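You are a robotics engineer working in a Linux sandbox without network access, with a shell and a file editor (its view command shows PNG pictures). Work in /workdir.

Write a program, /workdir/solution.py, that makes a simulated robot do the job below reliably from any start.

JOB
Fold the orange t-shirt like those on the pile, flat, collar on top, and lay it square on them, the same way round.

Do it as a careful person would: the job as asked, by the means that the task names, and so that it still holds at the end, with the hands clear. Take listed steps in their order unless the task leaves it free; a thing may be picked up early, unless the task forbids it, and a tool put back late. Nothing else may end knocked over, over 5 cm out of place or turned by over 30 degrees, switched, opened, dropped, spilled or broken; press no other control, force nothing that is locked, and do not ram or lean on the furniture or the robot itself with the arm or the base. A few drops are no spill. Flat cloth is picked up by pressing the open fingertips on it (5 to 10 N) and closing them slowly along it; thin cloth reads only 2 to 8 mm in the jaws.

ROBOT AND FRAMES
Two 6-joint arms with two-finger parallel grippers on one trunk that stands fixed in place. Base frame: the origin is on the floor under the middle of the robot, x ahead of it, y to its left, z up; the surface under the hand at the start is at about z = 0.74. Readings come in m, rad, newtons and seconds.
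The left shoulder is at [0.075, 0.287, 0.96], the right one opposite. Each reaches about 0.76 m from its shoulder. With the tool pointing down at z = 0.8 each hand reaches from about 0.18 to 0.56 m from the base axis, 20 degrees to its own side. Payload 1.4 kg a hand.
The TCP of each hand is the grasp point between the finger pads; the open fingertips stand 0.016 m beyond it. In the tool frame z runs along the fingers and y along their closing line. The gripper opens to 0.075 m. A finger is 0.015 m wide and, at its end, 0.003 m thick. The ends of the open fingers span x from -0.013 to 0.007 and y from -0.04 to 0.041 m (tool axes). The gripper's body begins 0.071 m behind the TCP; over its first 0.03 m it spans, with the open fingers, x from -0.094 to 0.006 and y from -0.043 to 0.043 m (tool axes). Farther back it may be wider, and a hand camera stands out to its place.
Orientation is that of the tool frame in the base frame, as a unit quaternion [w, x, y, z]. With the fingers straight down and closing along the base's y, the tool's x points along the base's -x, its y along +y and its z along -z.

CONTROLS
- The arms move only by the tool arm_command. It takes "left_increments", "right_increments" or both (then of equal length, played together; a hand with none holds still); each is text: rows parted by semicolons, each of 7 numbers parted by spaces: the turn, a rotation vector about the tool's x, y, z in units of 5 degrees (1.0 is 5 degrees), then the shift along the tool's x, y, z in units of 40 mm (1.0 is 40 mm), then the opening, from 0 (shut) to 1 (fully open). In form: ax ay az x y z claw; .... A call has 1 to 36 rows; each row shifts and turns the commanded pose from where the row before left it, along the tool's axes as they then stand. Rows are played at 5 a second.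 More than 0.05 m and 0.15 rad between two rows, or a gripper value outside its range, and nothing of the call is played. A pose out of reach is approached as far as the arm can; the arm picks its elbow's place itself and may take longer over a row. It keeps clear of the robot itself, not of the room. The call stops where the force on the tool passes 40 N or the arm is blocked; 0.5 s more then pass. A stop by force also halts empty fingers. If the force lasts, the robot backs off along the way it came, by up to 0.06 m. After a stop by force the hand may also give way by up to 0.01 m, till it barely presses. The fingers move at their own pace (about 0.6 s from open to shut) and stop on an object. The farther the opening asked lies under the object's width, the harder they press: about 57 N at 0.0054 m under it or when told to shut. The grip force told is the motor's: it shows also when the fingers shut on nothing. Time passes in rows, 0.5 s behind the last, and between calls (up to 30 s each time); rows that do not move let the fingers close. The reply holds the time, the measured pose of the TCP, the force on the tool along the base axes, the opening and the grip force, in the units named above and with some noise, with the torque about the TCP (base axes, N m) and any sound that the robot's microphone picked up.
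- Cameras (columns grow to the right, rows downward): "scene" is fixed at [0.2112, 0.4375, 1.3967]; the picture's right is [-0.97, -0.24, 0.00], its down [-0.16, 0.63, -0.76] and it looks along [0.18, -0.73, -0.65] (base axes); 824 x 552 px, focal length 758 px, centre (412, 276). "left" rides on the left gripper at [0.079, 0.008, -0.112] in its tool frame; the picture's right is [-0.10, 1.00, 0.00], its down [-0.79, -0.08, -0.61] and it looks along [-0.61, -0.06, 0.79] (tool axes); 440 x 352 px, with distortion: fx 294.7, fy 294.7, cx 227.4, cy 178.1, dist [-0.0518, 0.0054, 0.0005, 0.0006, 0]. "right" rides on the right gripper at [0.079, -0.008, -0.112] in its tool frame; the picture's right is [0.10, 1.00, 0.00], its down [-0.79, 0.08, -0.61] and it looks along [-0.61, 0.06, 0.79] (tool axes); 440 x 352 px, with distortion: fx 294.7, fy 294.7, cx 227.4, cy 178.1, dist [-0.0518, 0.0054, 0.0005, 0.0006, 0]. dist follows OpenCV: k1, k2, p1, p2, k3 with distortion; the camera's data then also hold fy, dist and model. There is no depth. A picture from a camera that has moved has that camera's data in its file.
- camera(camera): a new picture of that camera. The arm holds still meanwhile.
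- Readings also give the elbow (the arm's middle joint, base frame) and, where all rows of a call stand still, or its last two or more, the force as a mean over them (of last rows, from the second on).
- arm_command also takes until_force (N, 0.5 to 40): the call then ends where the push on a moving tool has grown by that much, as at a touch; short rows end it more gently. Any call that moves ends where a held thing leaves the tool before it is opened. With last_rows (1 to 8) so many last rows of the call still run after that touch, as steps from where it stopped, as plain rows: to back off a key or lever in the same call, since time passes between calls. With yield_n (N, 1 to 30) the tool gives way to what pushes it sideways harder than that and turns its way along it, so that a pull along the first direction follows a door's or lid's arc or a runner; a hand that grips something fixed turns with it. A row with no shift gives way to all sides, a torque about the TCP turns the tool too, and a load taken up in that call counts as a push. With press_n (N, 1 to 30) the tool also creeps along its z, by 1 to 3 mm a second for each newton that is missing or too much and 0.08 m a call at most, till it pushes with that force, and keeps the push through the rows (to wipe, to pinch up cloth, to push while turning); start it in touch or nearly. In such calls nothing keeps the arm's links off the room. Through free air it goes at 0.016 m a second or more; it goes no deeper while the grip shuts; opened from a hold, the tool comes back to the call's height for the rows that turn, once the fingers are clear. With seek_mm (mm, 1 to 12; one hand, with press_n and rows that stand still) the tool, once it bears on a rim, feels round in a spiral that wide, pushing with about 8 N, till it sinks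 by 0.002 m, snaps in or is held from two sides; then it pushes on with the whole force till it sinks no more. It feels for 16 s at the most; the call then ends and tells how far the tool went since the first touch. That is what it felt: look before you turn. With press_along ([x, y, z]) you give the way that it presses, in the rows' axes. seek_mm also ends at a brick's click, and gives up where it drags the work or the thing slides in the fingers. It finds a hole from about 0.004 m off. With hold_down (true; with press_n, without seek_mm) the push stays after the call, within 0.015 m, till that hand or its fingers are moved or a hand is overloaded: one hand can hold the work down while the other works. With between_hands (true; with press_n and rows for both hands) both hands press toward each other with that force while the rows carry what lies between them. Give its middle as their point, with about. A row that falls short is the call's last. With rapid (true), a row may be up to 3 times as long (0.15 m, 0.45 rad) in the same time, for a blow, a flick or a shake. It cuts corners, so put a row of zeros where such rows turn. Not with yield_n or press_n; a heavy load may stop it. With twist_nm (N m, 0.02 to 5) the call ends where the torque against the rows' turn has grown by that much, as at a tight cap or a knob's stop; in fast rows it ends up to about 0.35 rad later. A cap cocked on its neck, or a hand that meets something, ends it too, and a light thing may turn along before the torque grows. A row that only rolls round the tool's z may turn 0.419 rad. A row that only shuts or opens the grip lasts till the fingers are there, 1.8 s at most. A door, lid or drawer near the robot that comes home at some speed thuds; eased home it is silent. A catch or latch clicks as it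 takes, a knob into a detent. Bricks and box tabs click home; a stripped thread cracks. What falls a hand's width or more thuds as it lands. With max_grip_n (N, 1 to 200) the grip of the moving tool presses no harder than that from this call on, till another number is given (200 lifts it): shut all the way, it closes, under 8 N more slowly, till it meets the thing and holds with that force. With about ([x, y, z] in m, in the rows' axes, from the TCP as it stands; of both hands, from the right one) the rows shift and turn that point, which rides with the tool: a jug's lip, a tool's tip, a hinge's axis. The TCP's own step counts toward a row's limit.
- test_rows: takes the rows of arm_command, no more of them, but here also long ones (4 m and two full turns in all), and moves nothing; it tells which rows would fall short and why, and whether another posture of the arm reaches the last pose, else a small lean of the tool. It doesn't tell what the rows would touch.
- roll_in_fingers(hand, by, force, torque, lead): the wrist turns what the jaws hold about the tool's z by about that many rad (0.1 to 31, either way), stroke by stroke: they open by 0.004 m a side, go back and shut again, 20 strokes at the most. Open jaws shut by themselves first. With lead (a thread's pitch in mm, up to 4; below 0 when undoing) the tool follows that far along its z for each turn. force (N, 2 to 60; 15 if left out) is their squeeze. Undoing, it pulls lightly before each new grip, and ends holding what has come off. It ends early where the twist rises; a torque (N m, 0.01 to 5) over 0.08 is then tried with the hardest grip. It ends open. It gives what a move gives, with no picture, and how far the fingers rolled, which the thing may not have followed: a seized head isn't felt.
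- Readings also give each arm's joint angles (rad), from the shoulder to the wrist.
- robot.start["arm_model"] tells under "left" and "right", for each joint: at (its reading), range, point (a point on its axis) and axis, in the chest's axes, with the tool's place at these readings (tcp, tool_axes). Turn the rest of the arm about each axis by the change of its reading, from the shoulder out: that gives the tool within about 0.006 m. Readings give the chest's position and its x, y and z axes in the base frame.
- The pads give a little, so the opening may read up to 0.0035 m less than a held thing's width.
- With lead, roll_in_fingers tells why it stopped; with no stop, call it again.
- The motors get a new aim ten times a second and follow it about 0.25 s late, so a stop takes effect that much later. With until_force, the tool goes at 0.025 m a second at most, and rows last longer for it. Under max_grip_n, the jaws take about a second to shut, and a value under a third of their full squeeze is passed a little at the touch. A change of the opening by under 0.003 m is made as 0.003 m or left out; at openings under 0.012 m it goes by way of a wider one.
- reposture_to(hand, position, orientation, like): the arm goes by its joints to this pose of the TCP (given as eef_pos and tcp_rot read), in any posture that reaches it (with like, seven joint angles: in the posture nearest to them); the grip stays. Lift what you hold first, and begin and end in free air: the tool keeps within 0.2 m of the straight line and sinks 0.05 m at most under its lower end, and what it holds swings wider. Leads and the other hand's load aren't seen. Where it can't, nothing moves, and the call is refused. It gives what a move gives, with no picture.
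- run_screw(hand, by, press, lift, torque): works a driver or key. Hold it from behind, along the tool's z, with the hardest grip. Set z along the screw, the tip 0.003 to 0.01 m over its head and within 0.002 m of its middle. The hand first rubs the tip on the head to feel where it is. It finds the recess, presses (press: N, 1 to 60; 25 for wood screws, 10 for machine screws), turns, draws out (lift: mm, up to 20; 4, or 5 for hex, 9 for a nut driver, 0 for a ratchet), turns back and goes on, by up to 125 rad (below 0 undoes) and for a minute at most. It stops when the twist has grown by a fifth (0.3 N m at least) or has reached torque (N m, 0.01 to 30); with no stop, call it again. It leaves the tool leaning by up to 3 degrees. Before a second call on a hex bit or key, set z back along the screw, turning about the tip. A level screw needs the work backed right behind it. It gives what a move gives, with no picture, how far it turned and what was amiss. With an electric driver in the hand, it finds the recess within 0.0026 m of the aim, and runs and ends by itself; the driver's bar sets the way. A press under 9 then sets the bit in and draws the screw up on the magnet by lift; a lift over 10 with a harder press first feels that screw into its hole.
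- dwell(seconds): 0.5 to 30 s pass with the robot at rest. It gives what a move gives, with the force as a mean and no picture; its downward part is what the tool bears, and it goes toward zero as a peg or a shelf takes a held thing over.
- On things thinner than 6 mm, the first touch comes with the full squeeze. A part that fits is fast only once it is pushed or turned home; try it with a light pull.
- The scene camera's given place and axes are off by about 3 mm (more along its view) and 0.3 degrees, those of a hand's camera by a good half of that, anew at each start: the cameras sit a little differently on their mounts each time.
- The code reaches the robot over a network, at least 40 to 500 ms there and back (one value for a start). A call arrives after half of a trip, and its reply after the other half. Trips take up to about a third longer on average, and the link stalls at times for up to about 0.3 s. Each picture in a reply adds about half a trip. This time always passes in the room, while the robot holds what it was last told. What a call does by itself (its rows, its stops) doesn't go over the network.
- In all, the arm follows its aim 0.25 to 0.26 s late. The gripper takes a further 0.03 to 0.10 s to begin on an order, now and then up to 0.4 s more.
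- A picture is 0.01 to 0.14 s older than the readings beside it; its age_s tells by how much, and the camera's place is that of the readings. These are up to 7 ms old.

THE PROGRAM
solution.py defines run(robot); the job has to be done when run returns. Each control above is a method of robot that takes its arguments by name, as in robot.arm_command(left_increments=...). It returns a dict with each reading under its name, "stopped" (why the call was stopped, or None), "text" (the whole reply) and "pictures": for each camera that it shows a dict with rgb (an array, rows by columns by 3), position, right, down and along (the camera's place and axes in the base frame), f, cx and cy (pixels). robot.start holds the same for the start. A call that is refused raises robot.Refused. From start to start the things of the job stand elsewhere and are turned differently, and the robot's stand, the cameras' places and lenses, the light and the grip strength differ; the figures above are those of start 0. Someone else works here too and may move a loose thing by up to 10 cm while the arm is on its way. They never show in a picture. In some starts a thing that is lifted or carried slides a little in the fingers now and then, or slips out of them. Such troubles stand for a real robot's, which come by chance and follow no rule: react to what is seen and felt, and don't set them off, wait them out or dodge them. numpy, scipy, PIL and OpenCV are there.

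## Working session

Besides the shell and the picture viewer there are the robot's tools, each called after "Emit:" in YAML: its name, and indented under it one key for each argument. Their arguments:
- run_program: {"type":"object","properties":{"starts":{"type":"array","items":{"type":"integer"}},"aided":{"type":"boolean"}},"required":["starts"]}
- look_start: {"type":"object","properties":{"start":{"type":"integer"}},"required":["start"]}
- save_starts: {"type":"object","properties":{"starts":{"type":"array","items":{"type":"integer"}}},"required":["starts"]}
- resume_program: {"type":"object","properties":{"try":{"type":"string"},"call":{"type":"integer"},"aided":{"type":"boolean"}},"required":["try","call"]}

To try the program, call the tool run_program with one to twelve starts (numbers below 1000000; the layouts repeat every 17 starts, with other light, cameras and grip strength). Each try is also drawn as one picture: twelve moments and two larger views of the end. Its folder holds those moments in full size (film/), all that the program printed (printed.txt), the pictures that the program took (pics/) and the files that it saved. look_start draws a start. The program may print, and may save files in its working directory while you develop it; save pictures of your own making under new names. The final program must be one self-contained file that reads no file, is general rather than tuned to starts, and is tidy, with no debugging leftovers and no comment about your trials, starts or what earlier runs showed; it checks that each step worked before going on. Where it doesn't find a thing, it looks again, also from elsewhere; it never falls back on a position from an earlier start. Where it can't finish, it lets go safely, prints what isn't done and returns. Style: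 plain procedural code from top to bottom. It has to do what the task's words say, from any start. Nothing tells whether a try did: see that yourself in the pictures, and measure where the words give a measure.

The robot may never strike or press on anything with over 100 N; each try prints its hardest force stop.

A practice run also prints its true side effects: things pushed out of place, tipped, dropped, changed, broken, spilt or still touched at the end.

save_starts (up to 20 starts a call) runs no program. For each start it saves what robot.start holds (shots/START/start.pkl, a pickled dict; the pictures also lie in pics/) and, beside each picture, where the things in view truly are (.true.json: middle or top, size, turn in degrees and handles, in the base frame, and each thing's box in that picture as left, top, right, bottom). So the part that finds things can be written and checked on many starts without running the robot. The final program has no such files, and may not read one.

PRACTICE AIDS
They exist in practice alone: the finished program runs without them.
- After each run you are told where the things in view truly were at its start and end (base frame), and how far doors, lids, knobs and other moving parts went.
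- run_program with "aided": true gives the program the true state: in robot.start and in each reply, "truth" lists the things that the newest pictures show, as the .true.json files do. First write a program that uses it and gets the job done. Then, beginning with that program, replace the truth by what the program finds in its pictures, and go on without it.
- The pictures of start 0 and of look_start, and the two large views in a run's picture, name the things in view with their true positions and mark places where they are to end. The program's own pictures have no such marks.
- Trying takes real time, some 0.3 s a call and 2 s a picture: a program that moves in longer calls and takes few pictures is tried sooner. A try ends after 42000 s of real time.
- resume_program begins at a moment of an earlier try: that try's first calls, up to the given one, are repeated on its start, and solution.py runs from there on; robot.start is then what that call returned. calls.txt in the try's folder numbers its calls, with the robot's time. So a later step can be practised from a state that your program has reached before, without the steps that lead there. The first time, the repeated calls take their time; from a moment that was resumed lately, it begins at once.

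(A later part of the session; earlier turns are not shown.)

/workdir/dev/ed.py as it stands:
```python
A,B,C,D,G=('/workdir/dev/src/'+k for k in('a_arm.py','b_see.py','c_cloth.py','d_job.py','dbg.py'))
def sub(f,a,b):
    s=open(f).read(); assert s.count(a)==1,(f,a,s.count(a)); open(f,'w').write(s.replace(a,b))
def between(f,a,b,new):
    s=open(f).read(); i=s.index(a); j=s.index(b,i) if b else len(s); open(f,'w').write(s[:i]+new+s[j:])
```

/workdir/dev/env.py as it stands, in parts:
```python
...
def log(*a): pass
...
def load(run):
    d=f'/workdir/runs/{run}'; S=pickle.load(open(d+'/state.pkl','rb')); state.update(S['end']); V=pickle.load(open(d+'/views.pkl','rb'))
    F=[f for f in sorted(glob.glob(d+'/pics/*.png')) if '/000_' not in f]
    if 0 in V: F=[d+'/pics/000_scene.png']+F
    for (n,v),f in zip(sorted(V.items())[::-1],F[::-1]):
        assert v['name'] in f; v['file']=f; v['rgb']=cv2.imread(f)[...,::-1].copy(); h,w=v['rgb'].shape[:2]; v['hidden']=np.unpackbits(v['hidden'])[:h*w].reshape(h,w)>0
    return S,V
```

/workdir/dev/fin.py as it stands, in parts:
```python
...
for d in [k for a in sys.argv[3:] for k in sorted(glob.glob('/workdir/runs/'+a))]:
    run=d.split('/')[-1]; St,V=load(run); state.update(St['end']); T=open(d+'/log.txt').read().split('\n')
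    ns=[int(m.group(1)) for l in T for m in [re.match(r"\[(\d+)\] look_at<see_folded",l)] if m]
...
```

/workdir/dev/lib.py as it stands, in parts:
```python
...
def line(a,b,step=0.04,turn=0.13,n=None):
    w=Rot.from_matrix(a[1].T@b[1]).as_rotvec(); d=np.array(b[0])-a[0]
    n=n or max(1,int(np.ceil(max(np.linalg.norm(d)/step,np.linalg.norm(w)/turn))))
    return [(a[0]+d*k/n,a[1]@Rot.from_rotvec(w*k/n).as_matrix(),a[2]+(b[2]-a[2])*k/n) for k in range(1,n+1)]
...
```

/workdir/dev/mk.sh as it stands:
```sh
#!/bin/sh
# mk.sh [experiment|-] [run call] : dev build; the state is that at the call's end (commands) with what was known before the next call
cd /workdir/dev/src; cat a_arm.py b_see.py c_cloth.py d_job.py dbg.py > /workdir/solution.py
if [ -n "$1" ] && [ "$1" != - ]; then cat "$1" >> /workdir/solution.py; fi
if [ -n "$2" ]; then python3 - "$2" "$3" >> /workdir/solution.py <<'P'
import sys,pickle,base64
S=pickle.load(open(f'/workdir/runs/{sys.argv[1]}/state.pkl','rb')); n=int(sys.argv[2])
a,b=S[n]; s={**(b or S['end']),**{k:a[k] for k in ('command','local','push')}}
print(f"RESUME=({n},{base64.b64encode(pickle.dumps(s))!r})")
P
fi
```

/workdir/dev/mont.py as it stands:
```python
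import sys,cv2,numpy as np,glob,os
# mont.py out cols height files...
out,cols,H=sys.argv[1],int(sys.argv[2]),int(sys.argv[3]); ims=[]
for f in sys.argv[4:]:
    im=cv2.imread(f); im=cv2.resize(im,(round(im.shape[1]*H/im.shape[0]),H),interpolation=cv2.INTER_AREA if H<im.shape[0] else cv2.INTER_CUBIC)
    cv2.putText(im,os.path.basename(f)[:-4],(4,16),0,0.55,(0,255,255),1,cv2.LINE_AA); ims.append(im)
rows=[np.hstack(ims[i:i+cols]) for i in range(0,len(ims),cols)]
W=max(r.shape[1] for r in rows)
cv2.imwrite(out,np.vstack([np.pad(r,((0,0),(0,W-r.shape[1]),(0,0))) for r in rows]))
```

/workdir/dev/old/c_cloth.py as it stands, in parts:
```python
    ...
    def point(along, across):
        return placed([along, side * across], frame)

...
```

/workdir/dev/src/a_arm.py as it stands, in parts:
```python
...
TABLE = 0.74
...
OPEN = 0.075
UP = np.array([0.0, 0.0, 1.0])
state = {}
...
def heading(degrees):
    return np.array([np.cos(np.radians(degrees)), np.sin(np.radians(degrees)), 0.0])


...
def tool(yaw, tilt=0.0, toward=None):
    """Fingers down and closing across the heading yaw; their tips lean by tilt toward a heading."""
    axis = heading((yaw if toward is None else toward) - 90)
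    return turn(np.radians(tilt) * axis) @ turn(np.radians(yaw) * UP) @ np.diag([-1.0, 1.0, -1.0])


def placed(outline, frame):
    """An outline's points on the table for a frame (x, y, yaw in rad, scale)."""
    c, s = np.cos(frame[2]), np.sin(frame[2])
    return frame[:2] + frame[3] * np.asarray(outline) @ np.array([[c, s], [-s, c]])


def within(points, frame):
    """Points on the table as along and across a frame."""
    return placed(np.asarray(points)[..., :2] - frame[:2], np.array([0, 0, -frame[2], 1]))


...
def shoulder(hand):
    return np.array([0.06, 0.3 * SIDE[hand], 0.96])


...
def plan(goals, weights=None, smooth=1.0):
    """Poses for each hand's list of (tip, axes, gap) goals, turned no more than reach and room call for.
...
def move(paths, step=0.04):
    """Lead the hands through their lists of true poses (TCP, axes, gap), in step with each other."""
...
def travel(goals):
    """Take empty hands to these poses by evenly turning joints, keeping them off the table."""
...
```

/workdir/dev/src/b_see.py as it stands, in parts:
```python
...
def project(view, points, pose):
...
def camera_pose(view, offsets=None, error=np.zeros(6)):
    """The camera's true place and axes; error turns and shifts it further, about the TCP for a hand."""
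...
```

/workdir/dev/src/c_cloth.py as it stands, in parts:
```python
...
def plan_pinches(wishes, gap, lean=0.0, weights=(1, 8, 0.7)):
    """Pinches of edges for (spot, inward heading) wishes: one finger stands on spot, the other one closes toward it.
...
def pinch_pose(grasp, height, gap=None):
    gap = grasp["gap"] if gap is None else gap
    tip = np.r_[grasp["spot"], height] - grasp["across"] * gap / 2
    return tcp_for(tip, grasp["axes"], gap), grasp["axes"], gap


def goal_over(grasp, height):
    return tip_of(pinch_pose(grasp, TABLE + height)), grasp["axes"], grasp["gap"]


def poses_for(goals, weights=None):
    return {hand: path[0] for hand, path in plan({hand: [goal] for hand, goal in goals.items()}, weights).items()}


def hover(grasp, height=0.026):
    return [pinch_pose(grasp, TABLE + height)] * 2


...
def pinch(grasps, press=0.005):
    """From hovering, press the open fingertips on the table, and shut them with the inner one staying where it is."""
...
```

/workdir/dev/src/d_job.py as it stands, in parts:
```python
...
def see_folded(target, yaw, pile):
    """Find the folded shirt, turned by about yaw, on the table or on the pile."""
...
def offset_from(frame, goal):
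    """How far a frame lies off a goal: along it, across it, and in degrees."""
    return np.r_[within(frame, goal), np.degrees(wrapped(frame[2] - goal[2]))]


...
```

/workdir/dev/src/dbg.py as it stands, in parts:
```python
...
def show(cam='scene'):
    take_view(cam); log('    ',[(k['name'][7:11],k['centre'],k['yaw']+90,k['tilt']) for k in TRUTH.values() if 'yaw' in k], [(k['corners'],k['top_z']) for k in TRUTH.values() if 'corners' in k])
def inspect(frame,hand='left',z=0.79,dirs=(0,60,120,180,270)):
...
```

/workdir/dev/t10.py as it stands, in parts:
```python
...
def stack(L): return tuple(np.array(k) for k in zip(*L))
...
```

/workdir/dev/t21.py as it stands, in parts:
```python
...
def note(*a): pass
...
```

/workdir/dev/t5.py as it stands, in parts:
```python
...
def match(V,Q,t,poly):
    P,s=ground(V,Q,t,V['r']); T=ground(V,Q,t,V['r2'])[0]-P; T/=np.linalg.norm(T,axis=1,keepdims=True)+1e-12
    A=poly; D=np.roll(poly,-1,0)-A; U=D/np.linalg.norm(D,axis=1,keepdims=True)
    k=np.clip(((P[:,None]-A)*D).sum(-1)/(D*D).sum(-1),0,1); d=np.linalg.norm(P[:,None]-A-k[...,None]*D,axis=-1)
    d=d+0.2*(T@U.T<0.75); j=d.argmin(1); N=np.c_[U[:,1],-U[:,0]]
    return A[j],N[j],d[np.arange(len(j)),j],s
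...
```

View /tmp/m.png

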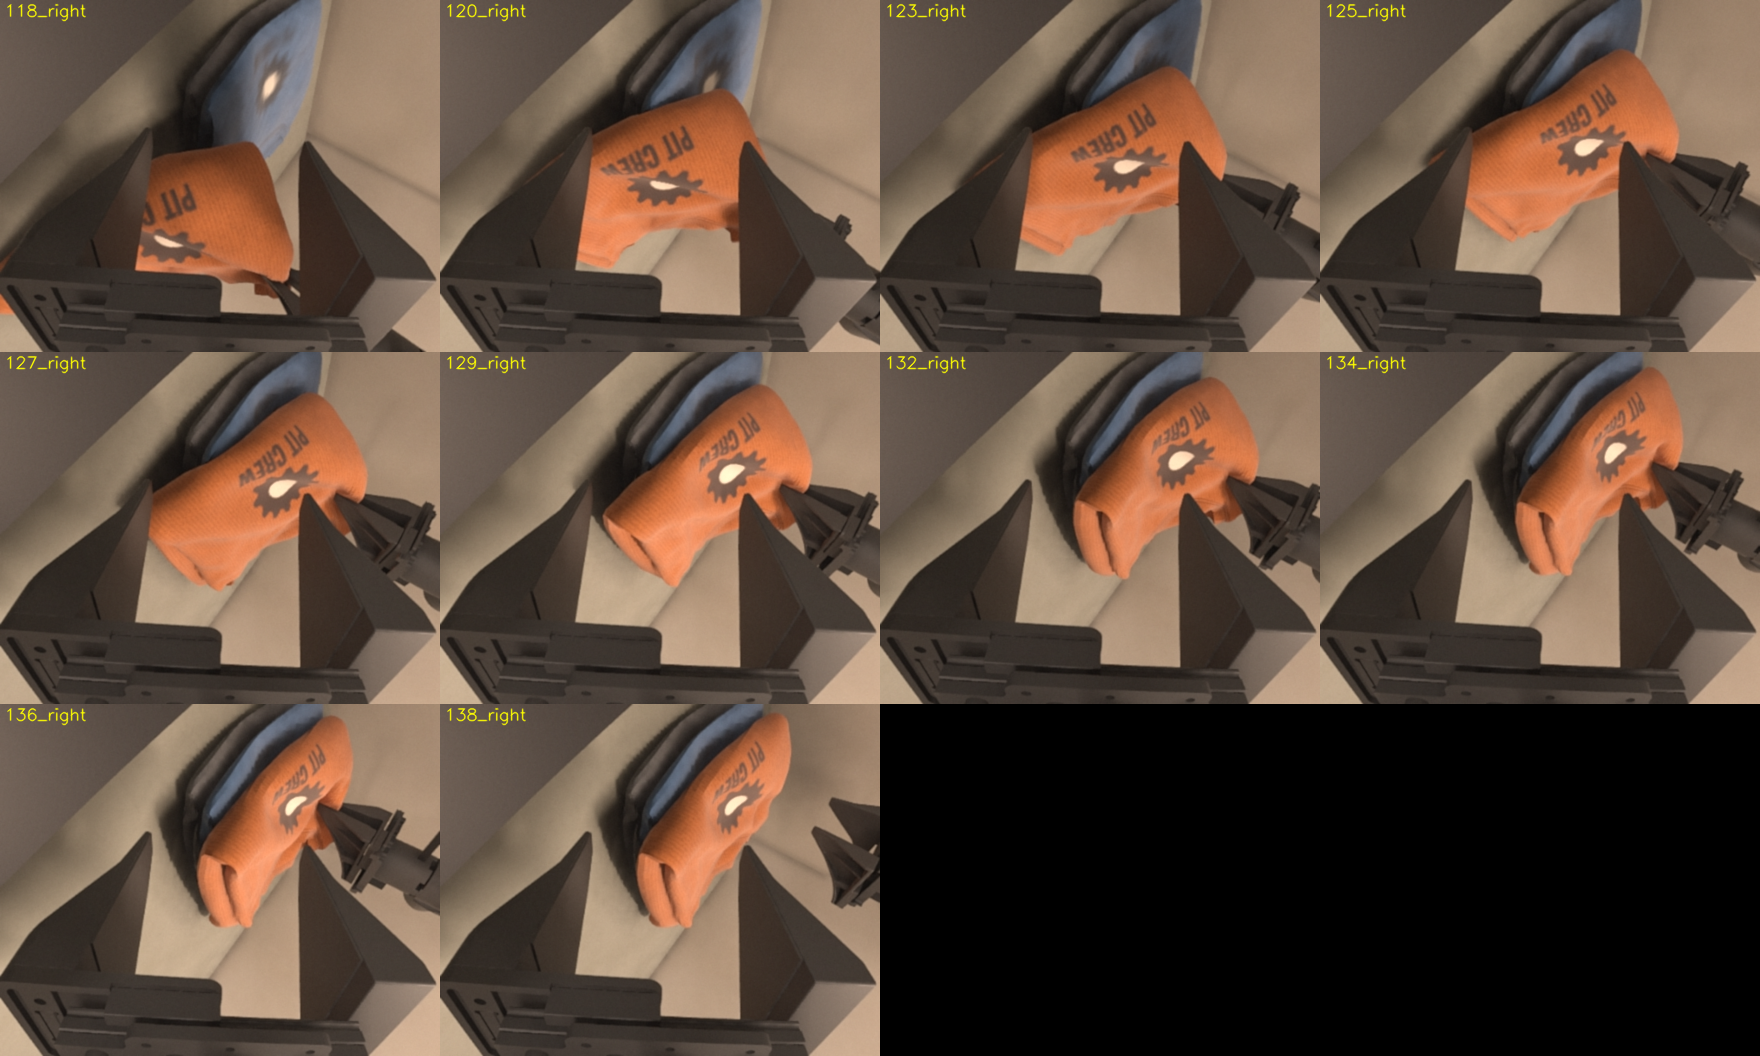

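```bash
cd /workdir && for d in runs/0[0-4]*; do n=$(basename $d); l=$(grep -n "across\], place)\|across\], pile\|place), TABLE" $d/solution.py 2>/dev/null | tail -1 | cut -c1-210); [ -n "$l" ] && echo "${n%%_*} ${l#*:}"; done | sort -u -k1,1 | sed 's/  */ /g'; ls dev/old dev/old/* | head -70
```

```text
029 return np.r_[placed([-0.005, across], pile["frame"]), PILE_TOP + height], tool(yaw), gap
030 return np.r_[placed([-0.005, across], pile["frame"]), PILE_TOP + height], tool(yaw), gap
031 return np.r_[placed([-0.005, across], pile["frame"]), PILE_TOP + height], tool(yaw), gap
032 return np.r_[placed([-0.005, across], pile["frame"]), PILE_TOP + height], tool(yaw), gap
033 return np.r_[placed([-0.005, across], pile["frame"]), TABLE + height], tool(yaw), gap
034 return np.r_[placed([-0.005, across], pile["frame"]), TABLE + height], tool(yaw), gap
041 return np.r_[placed([track(at) + DRAWBAR * track(at, 1), across], place), TABLE + height], tool(yaw), gap
042 return np.r_[placed([along, across], place), TABLE + height], tool(yaw), 0.0
043 return np.r_[placed([along, across], place), TABLE + height], tool(yaw), 0.0
044 return np.r_[placed([along, across], place), TABLE + height], tool(yaw), 0.0
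045 return np.r_[placed([along, across], place), TABLE + height], tool(yaw), 0.0
046 return np.r_[placed([along, across], place), TABLE + height], tool(yaw), 0.0
dev/old/a_arm.py
dev/old/b_see.py
dev/old/c_cloth.py
dev/old/dbg.py
dev/old/x1.py
dev/old/x10.py
dev/old/x11.py
dev/old/x12.py
dev/old/x13.py
dev/old/x14.py
dev/old/x15.py
dev/old/x16.py
dev/old/x17.py
dev/old/x18.py
dev/old/x19.py
dev/old/x2.py
dev/old/x3.py
dev/old/x4.py
dev/old/x5.py
dev/old/x6.py
dev/old/x7.py
dev/old/x8.py
dev/old/x9.py

dev/old:
a_arm.py
b_see.py
c_cloth.py
dbg.py
src_031
src_040
src_041
x1.py
x10.py
x11.py
x12.py
x13.py
x14.py
x15.py
x16.py
x17.py
x18.py
x19.py
x2.py
x3.py
x4.py
x5.py
x6.py
x7.py
x8.py
x9.py

dev/old/src_031:
a_arm.py
b_see.py
c_cloth.py
d_job.py
dbg.py
x16.py

dev/old/src_040:
a_arm.py
b_see.py
c_cloth.py
d_job.py
dbg.py
x19.py

dev/old/src_041:
a_arm.py
```

```bash
cd /workdir/dev && ls ../shots | head -30; python3 mont.py /tmp/m.png 4 300 $(for r in 046_start34 046_start36 046_start37 046_start40 046_start41 046_start42 046_start43 046_start44 046_start45 046_start46 046_start47 046_start49; do ls ../runs/$r/film/* | tail -1; done); ls ../runs/046_start45/film
```

```text
0
1
10
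11
12
13
14
15
16
2
3
4
5
6
7
8
9
00_0s.png
01_19s.png
02_40s.png
03_58s.png
04_71s.png
05_88s.png
06_114s.png
07_129s.png
08_159s.png
09_184s.png
10_220s.png
11_249s.png
```

View /tmp/m.png

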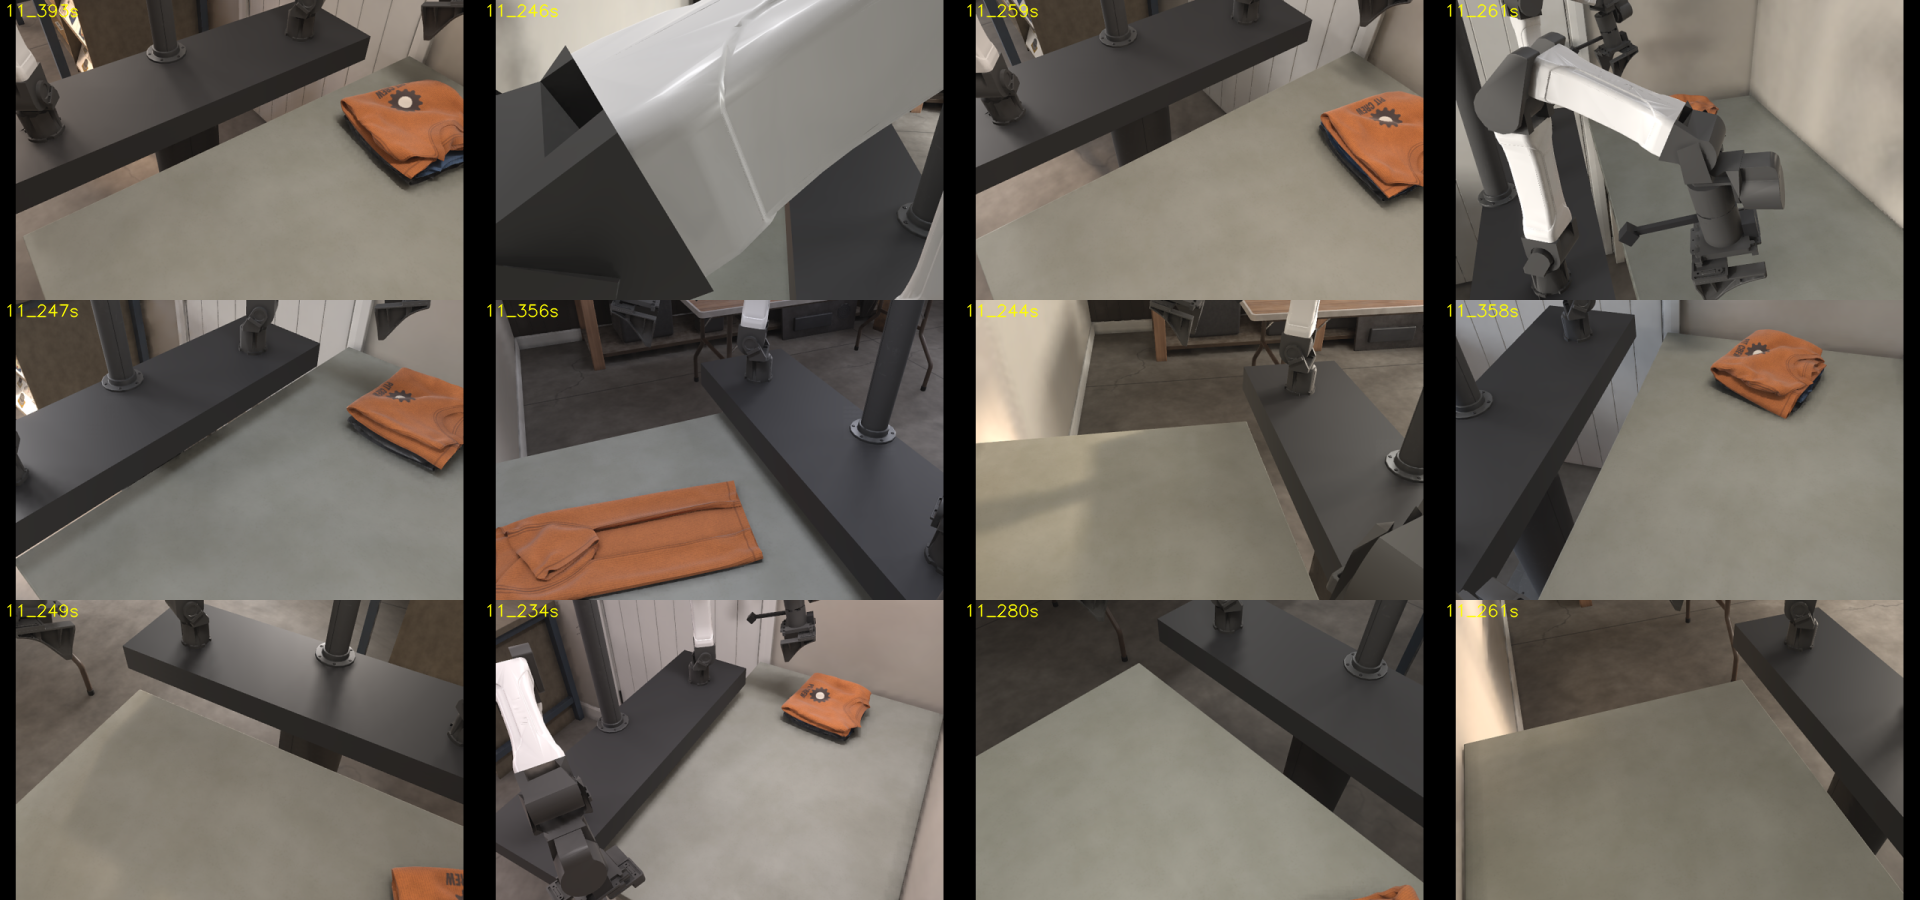

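```bash
cd /workdir/dev/old && grep -n "tool(" x1[0-9].py x9.py x8.py src_04*/x*.py | cut -c1-220 | head -40; cat ../env.py; python3 - <<'P'
import json
d=json.load(open('/workdir/shots/11/pics/000_scene.true.json')) if 0 else None
import glob
f=glob.glob('/workdir/shots/11/**/*.true.json',recursive=True); print(f); print(open(f[0]).read()[:900])
P
```

```text
x10.py:19:        return np.r_[placed([a,held[h][1]+0.004*SIDE[h]*min(1,3*f)],frame),TABLE+z],tool(y,40-25*f),g
x11.py:3:    def at(x,y,yaw,z): return np.array([x,y,z]),tool(yaw),OPEN
x12.py:9:    def goal(p,z,y): return np.r_[p,z],tool(y),0.0
x12.py:15:    out=[(np.r_[placed([-0.004,y],P),z],tool(py),g) for y,z,g in ((0.064,0.8,0.0),(0.085,0.8,0.045),(0.085,0.805,0.045),(0.09,0.83,0.045),(0.09,0.88,0.045))]
x13.py:4:    def at(a,c,yaw,z,g=OPEN): return np.r_[placed([a,c],P),z],tool(py+yaw),g
x14.py:6:    def at(x,y,yaw,z): return np.array([x,y,z]),tool(yaw),OPEN
x15.py:6:        travel({h:(np.array([0.27,0.07*SIDE[h],0.96]),tool(0),OPEN)}); views.append(take_view(h))
x17.py:5:        return np.r_[pile["frame"][:2] + along * onward, TABLE + height], tool(bearing(onward) - 90), gap
x18.py:3:    def goal(a,h,f=0.0): return np.r_[placed([-0.015,a],P),TABLE+h],tool(yaw,T*f),0.0
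x19.py:3:    def goal(a,h,f=0.0): return np.r_[placed([-0.022-0.04*np.sin(np.radians(T*f)),a],P),TABLE+h],tool(yaw,T*f),0.0
x9.py:2:    for h,p in paths.items(): print('     ',h,[tuple(np.degrees(Rotation.from_matrix(k[1]@tool(0).T).as_rotvec()).round().astype(int).tolist()) for k in p])
x8.py:9:    def goal(p,z,y,t=0): return np.r_[p,z],tool(y,t,y-90),0.0
src_040/x19.py:3:    def goal(a,h,f=0.0): return np.r_[placed([-0.022-0.04*np.sin(np.radians(T*f)),a],P),TABLE+h],tool(yaw,T*f),0.0
import sys,pickle,numpy as np
def note(*a): print(*a)
def log(*a): pass
def show(*a): pass
for f in ('a_arm','b_see','c_cloth','d_job'): exec(open(f'/workdir/dev/src/{f}.py').read())
np.set_printoptions(precision=3,suppress=True,linewidth=170)
state.update(offsets={h:SAG.copy() for h in HANDS},local={h:np.zeros(3) for h in HANDS},push={h:np.zeros(3) for h in HANDS})
import glob
def load(run):
    d=f'/workdir/runs/{run}'; S=pickle.load(open(d+'/state.pkl','rb')); state.update(S['end']); V=pickle.load(open(d+'/views.pkl','rb'))
    F=[f for f in sorted(glob.glob(d+'/pics/*.png')) if '/000_' not in f]
    if 0 in V: F=[d+'/pics/000_scene.png']+F
    for (n,v),f in zip(sorted(V.items())[::-1],F[::-1]):
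        assert v['name'] in f; v['file']=f; v['rgb']=cv2.imread(f)[...,::-1].copy(); h,w=v['rgb'].shape[:2]; v['hidden']=np.unpackbits(v['hidden'])[:h*w].reshape(h,w)>0
    return S,V
['/workdir/shots/11/pics/000_scene.true.json', '/workdir/shots/11/pics/000_right.true.json', '/workdir/shots/11/pics/000_left.true.json']
{"time_s": 0.0, "things": [{"name": "orange t-shirt", "centre": [0.481, -0.057, 0.742], "corners": [[0.579, -0.343, 0.743], [0.635, 0.203, 0.743], [0.241, 0.151, 0.742], [0.204, -0.212, 0.742]], "top_z": 0.748, "own_corners": [[0.204, -0.212, 0.742], [0.241, 0.151, 0.742], [0.635, 0.203, 0.743], [0.579, -0.343, 0.743]], "lies_open": 1.0, "neck": [0.704, -0.08, 0.742], "box": [9, 267, 599, 552]}, {"name": "folded blue t-shirt", "centre": [0.399, 0.404, 0.771], "size": [0.215, 0.244, 0.021], "yaw": -69.0, "tilt": 0, "foot_top_z": [0.761, 0.781]}, {"name": "folded grey t-shirt", "centre": [0.401, 0.408, 0.75], "size": [0.215, 0.244, 0.021], "yaw": -70.0, "tilt": 0, "foot_top_z": [0.738, 0.762]}]}
```

```bash
cd /workdir/dev/old && cat x8.py | cut -c1-260; grep -l "t,y-90" ../../runs/*/solution.py; cd ../../runs; for r in 046_start45 046_start43; do cat $r/printed.txt | tail -8 | cut -c1-400; done
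```

```text
def job():
    hand='left'
    frame=np.array([0.3189,0.0025,-0.0138,1]); yaw=np.degrees(frame[2]); deep=0.042
    G=plan_pinches({hand:(placed([0.105,-0.103+deep],frame),yaw+90)},0.07); g=G[hand]
    travel(over(G,0.09)); move({hand:hover(g,0.05)}); make_up_lag(hand)
    pinch(G); move({hand:[pinch_pose(g,TABLE,0.0)]})
    take_view(hand)
    P=np.array([0.515,0.451,np.radians(18),1]); py=18
    def goal(p,z,y,t=0): return np.r_[p,z],tool(y,t,y-90),0.0
    way=[(-0.061,0.02,-10),(-0.045,0.065,-20),(-0.01,0.105,-20),(0.04,0.135,-10),(0.09,0.145,0)]
    move(plan({hand:[goal(placed([0.105,y],frame),TABLE+z,yaw,t) for y,z,t in way]}),0.03) or 1/0; show()
    way=[(0.14,0.135,10),(0.19,0.115,20),(0.23,0.095,25)]
    move(plan({hand:[goal(placed([0.105,y],frame),TABLE+z,yaw,t) for y,z,t in way]}),0.03) or 1/0; show()
    a=placed([0.105,0.23],frame); b=placed([-0.01,-0.13],P)
    move(plan({hand:[goal(a+(b-a)*f,0.83,yaw+(py-yaw)*f,25) for f in np.linspace(0,1,5)[1:]]}),0.03) or 1/0; show()
    way=[(-0.1,0.83),(-0.05,0.825),(0.0,0.815),(0.05,0.808),(0.08,0.805)]
    move(plan({hand:[goal(placed([-0.01,y],P),z,py,25) for y,z in way]}),0.03) or 1/0; show(); take_view(hand)
    out=[(*goal(placed([-0.01,y],P),z,py,25)[:2],g) for y,z,g in ((0.08,0.805,0.0),(0.095,0.805,0.035),(0.095,0.805,0.035),(0.12,0.83,0.035),(0.12,0.88,0.035))]
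    move(plan({hand:out}),0.03)
    look_at(hand,P[:2]); show()
../../runs/020_start15/solution.py
[79] off [ -0.211  -0.06  159.172]
[86] off [-0.016  0.001 -0.001]
[95] off gap 0.0074
[105] off pile [0.002 0.011 2.459] [0.226 0.21 ]
[76] off [ -0.288  -0.044 151.423]
[83] off [ 0.014 -0.004  5.314]
[92] off gap 0.0073
[102] off pile [-0.005  0.013  3.352] [0.23  0.236]
```

```bash
cd /workdir/dev && cat > t25.py <<'P'
# table-plane maps left of the pile
from env import *
import re,glob
ims=[]; seen=set()
for d in sorted(glob.glob('/workdir/runs/04[126]_*')+glob.glob('/workdir/runs/03*'),reverse=True):
    run=d.split('/')[-1]; lay=int(run.split('start')[1])%17
    if lay in seen: continue
    try: St,V=load(run); T=open(d+'/log.txt').read().split('\n')
    except Exception: continue
    ns=[int(m.group(1)) for l in T for m in [re.match(r"\[(\d+)\] look_at<find_pile",l)] if m]
    if not ns or ns[0] not in V: continue
    seen.add(lay); v=V[ns[0]]; state.update(St['end']); S=300
    G=np.stack(np.meshgrid(np.linspace(0.8,0.1,S),np.linspace(0.85,0.15,S),indexing='ij'),-1)
    pix=project(v,np.concatenate([G,np.full((S,S,1),0.74)],-1),camera_pose(v)).astype('f4'); im=cv2.remap(v['rgb'],pix[...,0],pix[...,1],cv2.INTER_CUBIC)
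    im=np.clip(im*(235.0/np.percentile(im,98)),0,255).astype('u1')
    for y in (0.6,0.7,0.8): x=int((0.85-y)/0.7*S); cv2.line(im,(x,0),(x,25),(255,0,0),1); cv2.line(im,(x,S-25),(x,S),(255,0,0),1)
    cv2.putText(im,f'{lay}',(200,20),0,0.7,(255,255,0),2,cv2.LINE_AA); ims.append((lay,im[...,::-1]))
ims=[i for _,i in sorted(ims,key=lambda k:k[0])]; cols=6
rows=[np.hstack(ims[i:i+cols]) for i in range(0,len(ims),cols)]; W=max(r.shape[1] for r in rows)
cv2.imwrite('/tmp/m.png',np.vstack([np.pad(r,((0,0),(0,W-r.shape[1]),(0,0))) for r in rows]))
P
python3 t25.py
```

```text
(no output)
```

View /tmp/m.png

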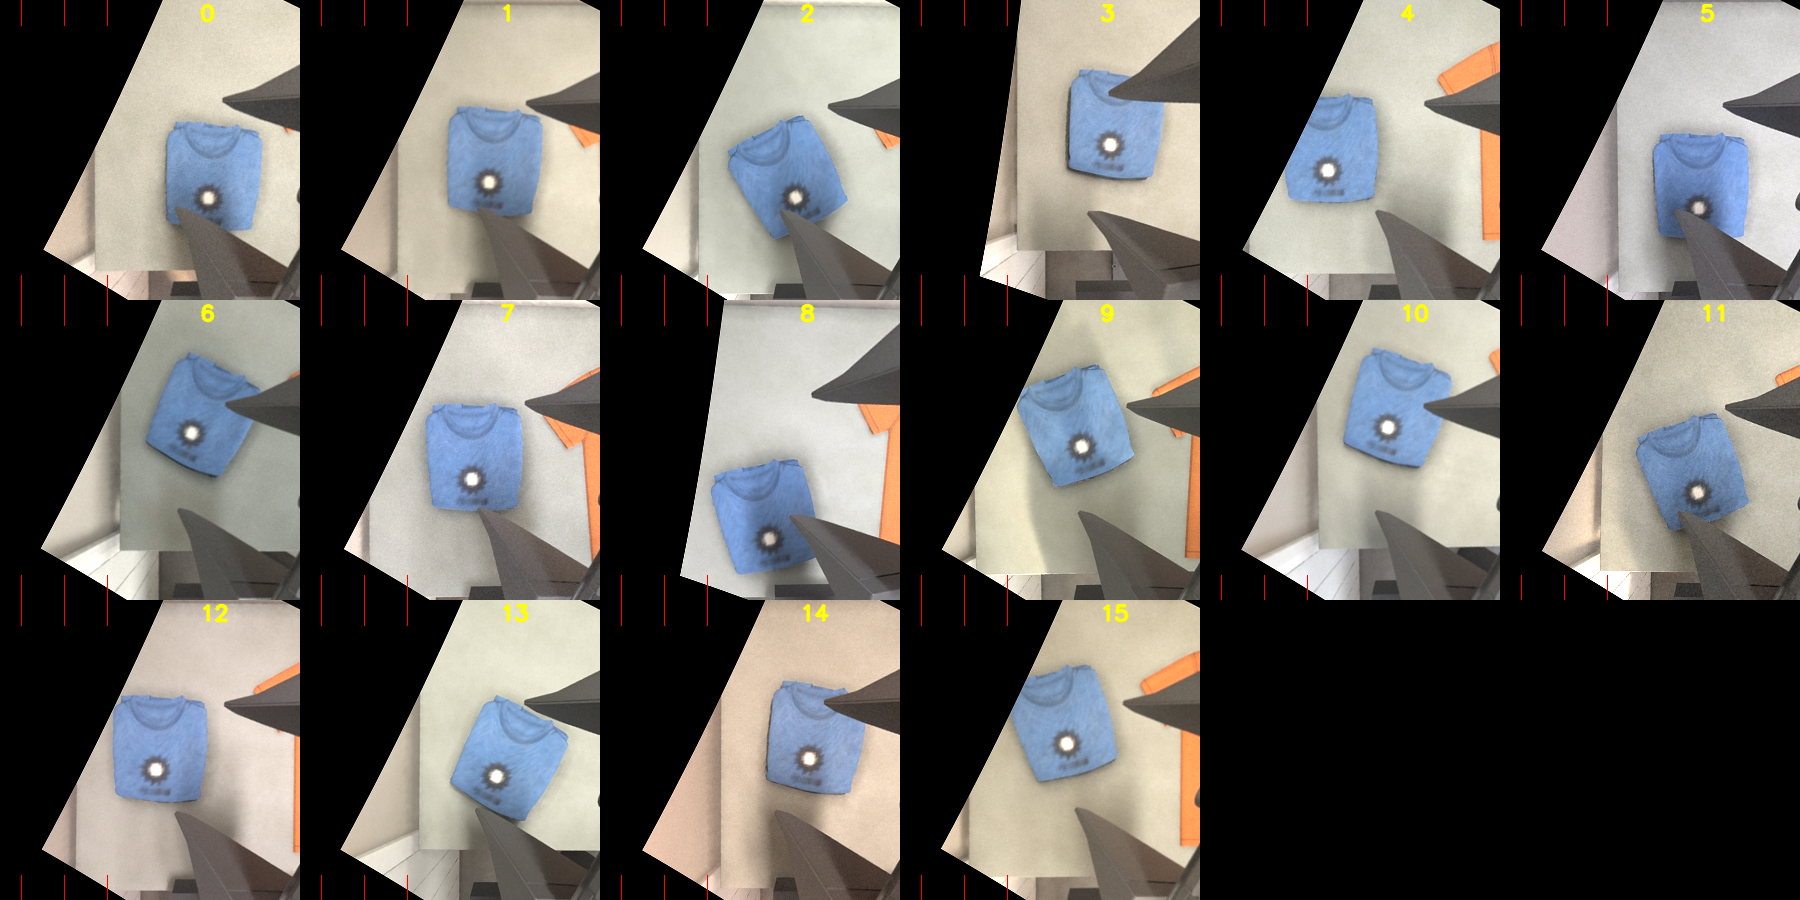

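```bash
cd /workdir/dev && cat > src/x53.py <<'P'
# (across, height, tilt, step)
WAY=[(-0.14,.12,20,.02),(-0.1,.115,35,.005),(-0.06,.11,35,.005),(-0.02,.105,35,.005),(0.01,.10,35,.002),(0.03,.10,35,.002),(0.05,.10,30,.002),(0.072,.10,20,.002),(0.082,.08,12,.002),(0.09,.06,8,.002)]
ALONG=0.02
def job():
    shirt,pile=state['shirt'],state['pile']
    frame, place = shirt["frame"], pile["frame"]
    yaw = np.degrees(place[2])
    held = np.array([ALONG, shirt["outline"][1, 1] - 0.05])
    grasp = plan_pinches({"left": (placed(held, frame), np.degrees(frame[2]) - 90)}, OPEN)["left"]
    start, end = within(grasp["spot"], place), np.array([held[0],0.09])
    line = held[0] - 0.023 - 0.22 * within(placed([0, -0.1], frame), place)[0]
    def goal(across, height, tilt=0):
        along = np.interp(across, [start[1], start[1] + 0.08, end[1] - 0.06, end[1]], [start[0], line, line, end[0]])
        return np.r_[placed([along, across], place), TABLE + height], tool(yaw,tilt,yaw-90), 0.0
    lift = [(start[1] - 0.01, 0.045), (start[1] - 0.015, 0.08), (start[1] + 0.015, 0.12)]
    path = plan({"left": [goal(*point[:3]) for point in lift + WAY]})["left"]
    travel(poses_for({"left": goal_over(grasp, 0.11)}))
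    move({"left": hover(grasp, 0.05)})
    pinch({"left": grasp}, 0.065 * np.sum((grasp["spot"] - shoulder("left")[:2]) ** 2) - 0.004)
    move({"left": [pinch_pose(grasp, TABLE + 0.015, 0.0)] + path[:3]}, 0.02)
    for k,w in enumerate(WAY):
        move({"left": path[3+k:4+k]}, w[3])
        if w[0]>-0.07: log('at',w); show('left')
    tip, axes, _ = goal(*WAY[-1][:3])
    move(plan({"left": [(tip + 0.024 * heading(yaw + 90) + high * UP, axes, 0.052) for high in (0, 0.005, 0.03, 0.08)]}), 0.03)
    shirt = see_folded(pile["seen at"], place[2], pile); note("off", "pile", offset_from(shirt["frame"], pile["frame"]), shirt["outline"][2] * 2); show()
P
cat > lb.py <<'P'
# blue and orange in the pile's frame, along a draw
import sys,re,ast,numpy as np
for run in sys.argv[1:]:
    print('==',run); b0=None; at=''
    for l in open(f'/workdir/runs/{run}/log.txt'):
        if l.startswith('at '): at=l[3:].strip()
        if l.startswith('## off'): print(l.strip()); at='end'
        m=re.match(r"\s+(\[\('.*?\)\]) (\[.*\])$",l.rstrip())
        if m:
            P={k[0]:k for k in ast.literal_eval(m.group(1))}; O=ast.literal_eval(m.group(2))
            if 'blue' not in P: continue
            if b0 is None: b0=P['blue']
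            a=np.radians(b0[2]); R=np.array([[np.cos(a),-np.sin(a)],[np.sin(a),np.cos(a)]]); f=lambda p:((np.array(p[:2])-b0[1][:2])@R*1000).round().astype(int).tolist()
            C=sorted([f(c)+[round((c[2]-0.74)*1000)] for c in O[0][0]],key=lambda c:np.arctan2(c[1]-np.mean([f(k)[1] for k in O[0][0]]),c[0])) if O else ''
            print(at,'blue',f(P['blue'][1]),P['blue'][2]-b0[2],'corners',C,O[0][1] if O else ''); at=''
P
./mk.sh x53.py 046_start45 88; grep -n "^8[6-9] \|^9[0-1] " ../runs/046_start45/calls.txt | cut -c1-100; python3 lb.py 046_start45
```

```text
86:86 187.8 s camera
87:87 190.1 s arm_command
88:88 190.3 s camera
89:89 195.3 s arm_command
90:90 196.7 s arm_command
91:91 197.0 s camera
== 046_start45
 blue [0, 0] 0.0 corners [[-379, -485, 2], [-48, -708, 2], [132, -210, 69], [-250, -173, 25]] 0.819
 blue [0, 0] 0.0 corners [[-379, -486, 2], [-48, -708, 2], [161, -379, 7], [-275, -214, 11]] 0.76
 blue [0, 0] 0.0 corners [[-349, -412, 12], [83, -577, 5], [156, -390, 8], [-283, -219, 10]] 0.769
 blue [0, 0] 0.0 corners [[-346, -416, 8], [-129, -492, 17], [-57, -289, 12], [-281, -215, 7]] 0.778
## off [ -0.211  -0.06  159.172]
## off [-0.016  0.001 -0.001]
end blue [0, 0] 0.0 corners [[-121, -390, 10], [115, -381, 8], [103, -170, 6], [-127, -181, 16]] 0.777
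 blue [0, 0] 0.0 corners [[-121, -386, 11], [115, -381, 8], [91, -192, 60], [-97, -188, 61]] 0.85
## off gap 0.0074
end blue [0, 0] 0.0 corners [[-107, -195, 8], [126, -150, 3], [80, 13, 89], [-110, 5, 80]] 0.882
 blue [-1, 29] 5.0 corners [[-103, -110, 43], [123, -81, 16], [97, 111, 46], [-104, 103, 60]] 0.837
## off pile [0.002 0.011 2.459] [0.226 0.21 ]
end blue [-1, 29] 5.0 corners [[-103, -110, 40], [124, -83, 15], [101, 107, 43], [-106, 103, 59]] 0.83
```

Emit:
resume_program:
  try: "046_start45"
  call: 88
  aided: true

```text
start 45: the program ran to its end; ended at 241 s after 27 calls; force stops 0; side effects: none; picture: runs/047_start45/film.png
truly, at the start (base frame, m): orange t-shirt middle [0.481, -0.057, 0.742], its own corners (two of the hem, then the upper outer ends) [[0.204, -0.212, 0.742], [0.241, 0.151, 0.742], [0.635, 0.203, 0.743], [0.579, -0.343, 0.743]], the middle of its top edge [0.704, -0.08, 0.742], 100% lying open; folded blue t-shirt middle [0.399, 0.404, 0.771], turned -69.0 degrees; folded grey t-shirt middle [0.401, 0.408, 0.75], turned -70.0 degrees
truly, at the end (base frame, m): orange t-shirt middle [0.392, 0.406, 0.797], its own corners (two of the hem, then the upper outer ends) [[0.477, 0.501, 0.789], [0.518, 0.415, 0.792], [0.409, 0.449, 0.795], [0.367, 0.394, 0.787]], the middle of its top edge [0.481, 0.468, 0.789], 27% lying open; folded blue t-shirt middle [0.399, 0.405, 0.771], turned -69.0 degrees; folded grey t-shirt middle [0.401, 0.408, 0.75], turned -70.0 degrees
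[114] off pile [0.002 0.006 5.029] [0.218 0.218]
```

```bash
cd /workdir/dev; python3 lb.py 047_start45; python3 fin.py /tmp/f.png 420 046_start45 047_start45
```

```text
== 047_start45
(-0.06, 0.11, 35, 0.005) blue [0, 0] 0.0 corners [[-101, -225, 10], [129, -176, 13], [80, -25, 77], [-99, -23, 63]] 0.879
(-0.02, 0.105, 35, 0.005) blue [0, 0] 0.0 corners [[-101, -198, 11], [128, -146, 13], [83, 5, 78], [-103, 5, 57]] 0.875
(0.01, 0.1, 35, 0.002) blue [0, 0] 0.0 corners [[-103, -175, 11], [121, -123, 15], [82, 32, 70], [-106, 29, 55]] 0.87
(0.03, 0.1, 35, 0.002) blue [0, 0] 0.0 corners [[-102, -158, 13], [118, -116, 28], [84, 49, 73], [-107, 46, 55]] 0.87
(0.05, 0.1, 30, 0.002) blue [0, 1] 0.0 corners [[-100, -145, 37], [111, -112, 39], [87, 70, 70], [-101, 68, 57]] 0.872
(0.072, 0.1, 20, 0.002) blue [0, 1] 0.0 corners [[-99, -123, 55], [112, -100, 45], [89, 93, 67], [-98, 91, 58]] 0.871
(0.082, 0.08, 12, 0.002) blue [0, 1] 0.0 corners [[-97, -120, 57], [112, -96, 47], [93, 99, 52], [-100, 93, 54]] 0.854
(0.09, 0.06, 8, 0.002) blue [0, 1] 0.0 corners [[-97, -115, 59], [113, -93, 48], [91, 103, 50], [-101, 96, 53]] 0.837
## off pile [0.002 0.006 5.029] [0.218 0.218]
end blue [0, 1] 0.0 corners [[-97, -115, 57], [113, -93, 48], [78, 120, 74], [-101, 96, 52]] 0.833
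```

View /tmp/f.png

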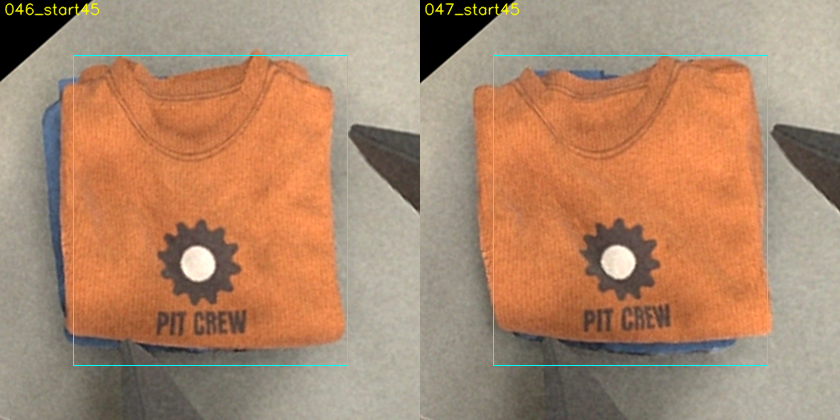

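```bash
cd /workdir/dev && python3 - <<'P'
from ed import *
X='/workdir/dev/src/x53.py'
sub(X,"WAY=[(-0.14,.12,20,.02),(-0.1,.115,35,.005),(-0.06,.11,35,.005),(-0.02,.105,35,.005),(0.01,.10,35,.002),(0.03,.10,35,.002),(0.05,.10,30,.002),(0.072,.10,20,.002),(0.082,.08,12,.002),(0.09,.06,8,.002)]\nALONG=0.02",
"WAY=[(-0.14,.115,35,.02),(-0.1,.11,35,.005),(-0.06,.095,35,.005),(-0.02,.085,35,.005),(0.01,.08,35,.002),(0.03,.075,35,.002),(0.05,.07,30,.002),(0.072,.065,20,.002),(0.09,.055,12,.002)]\nALONG=0.012")
sub(X,"(start[1] - 0.015, 0.08), (start[1] + 0.015, 0.12)]","(start[1] - 0.01, 0.08, 15), (start[1] + 0.015, 0.11, 30)]")
sub(X,"    travel(poses_for(","    show('left'); inspect(frame,z=0.755,dirs=(270,))\n    travel(poses_for({'left': goal_over(grasp, 0.2)}))\n    travel(poses_for(")
open(X,'a').write("    inspect(place,dirs=(270,180,0))\n")
sub(G,"[(k['corners'],k['top_z']) for k in","[(k['corners'],k['top_z'],k.get('own_corners'),k.get('neck')) for k in")
sub('lb.py',"O[0][1] if O else ''); at=''","O[0][1] if O else '',[f(c) for c in O[0][2][:2]+[O[0][3]]] if O and len(O[0])>2 else ''); at=''")
P
./mk.sh x53.py 046_start45 88
```

```text
(no output)
```

Emit:
resume_program:
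  try: "046_start45"
  call: 88
  aided: true

```text
start 45: the program ran to its end; ended at 275 s after 39 calls; force stops 0; side effects: none; picture: runs/048_start45/film.png
truly, at the start (base frame, m): orange t-shirt middle [0.481, -0.057, 0.742], its own corners (two of the hem, then the upper outer ends) [[0.204, -0.212, 0.742], [0.241, 0.151, 0.742], [0.635, 0.203, 0.743], [0.579, -0.343, 0.743]], the middle of its top edge [0.704, -0.08, 0.742], 100% lying open; folded blue t-shirt middle [0.399, 0.404, 0.771], turned -69.0 degrees; folded grey t-shirt middle [0.401, 0.408, 0.75], turned -70.0 degrees
truly, at the end (base frame, m): orange t-shirt middle [0.389, 0.4, 0.795], its own corners (two of the hem, then the upper outer ends) [[0.474, 0.48, 0.791], [0.514, 0.403, 0.801], [0.408, 0.441, 0.794], [0.364, 0.39, 0.786]], the middle of its top edge [0.48, 0.46, 0.794], 27% lying open; folded blue t-shirt middle [0.398, 0.407, 0.771], turned -69.0 degrees
[117] off pile [-0.005  0.003  4.817] [0.221 0.218]
```

```bash
cd /workdir/dev; python3 lb.py 048_start45; P=../runs/048_start45/pics; ls $P | grep png | tr '\n' ' '; python3 mont.py /tmp/m.png 3 480 $(ls $P/*_left.png | sed -n 3p) $(ls $P/*_left.png | tail -4)
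```

```text
== 048_start45
 blue [0, 0] 0.0 corners [[-121, -390, 10], [115, -381, 8], [103, -170, 6], [-127, -181, 16]] 0.777 [[108, -235], [101, -321], [93, -281]]
(-0.06, 0.095, 35, 0.005) blue [0, 0] 0.0 corners [[-98, -238, 11], [134, -185, 7], [60, -22, 103], [-99, -38, 50]] 0.863 [[87, -68], [108, -134], [87, -90]]
(-0.02, 0.085, 35, 0.005) blue [0, 0] 0.0 corners [[-99, -213, 14], [132, -161, 4], [58, 17, 92], [-103, -13, 57]] 0.852 [[85, -42], [105, -118], [86, -65]]
(0.01, 0.08, 35, 0.002) blue [0, 0] 0.0 corners [[-102, -185, 14], [128, -136, 4], [57, 46, 87], [-105, 14, 56]] 0.848 [[85, -18], [104, -104], [88, -42]]
(0.03, 0.075, 35, 0.002) blue [0, 0] 0.0 corners [[-104, -167, 16], [125, -116, 7], [58, 64, 82], [-108, 30, 56]] 0.843 [[86, -2], [103, -91], [87, -26]]
(0.05, 0.07, 30, 0.002) blue [1, 2] 0.0 corners [[-102, -154, 31], [121, -106, 22], [65, 79, 80], [-109, 44, 47]] 0.84 [[90, 15], [105, -76], [91, -11]]
(0.072, 0.065, 20, 0.002) blue [1, 2] 0.0 corners [[-104, -135, 60], [120, -107, 38], [69, 97, 75], [-109, 65, 47]] 0.833 [[93, 31], [105, -59], [93, 7]]
(0.09, 0.055, 12, 0.002) blue [0, 3] 0.0 corners [[-104, -113, 67], [121, -99, 38], [76, 110, 72], [-106, 85, 48]] 0.827 [[96, 43], [106, -41], [94, 24]]
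## off pile [-0.005  0.003  4.817] [0.221 0.218]
end blue [0, 3] 0.0 corners [[-106, -114, 64], [121, -100, 38], [78, 110, 59], [-106, 84, 48]] 0.824 [[97, 44], [107, -42], [96, 23]]
114_left.png 115_left.png 119_left.png 130_left.png 133_left.png 135_left.png 137_left.png 139_left.png 142_left.png 144_left.png 147_left.png 148_scene.png 151_left.png 155_left.png 158_left.png 
```

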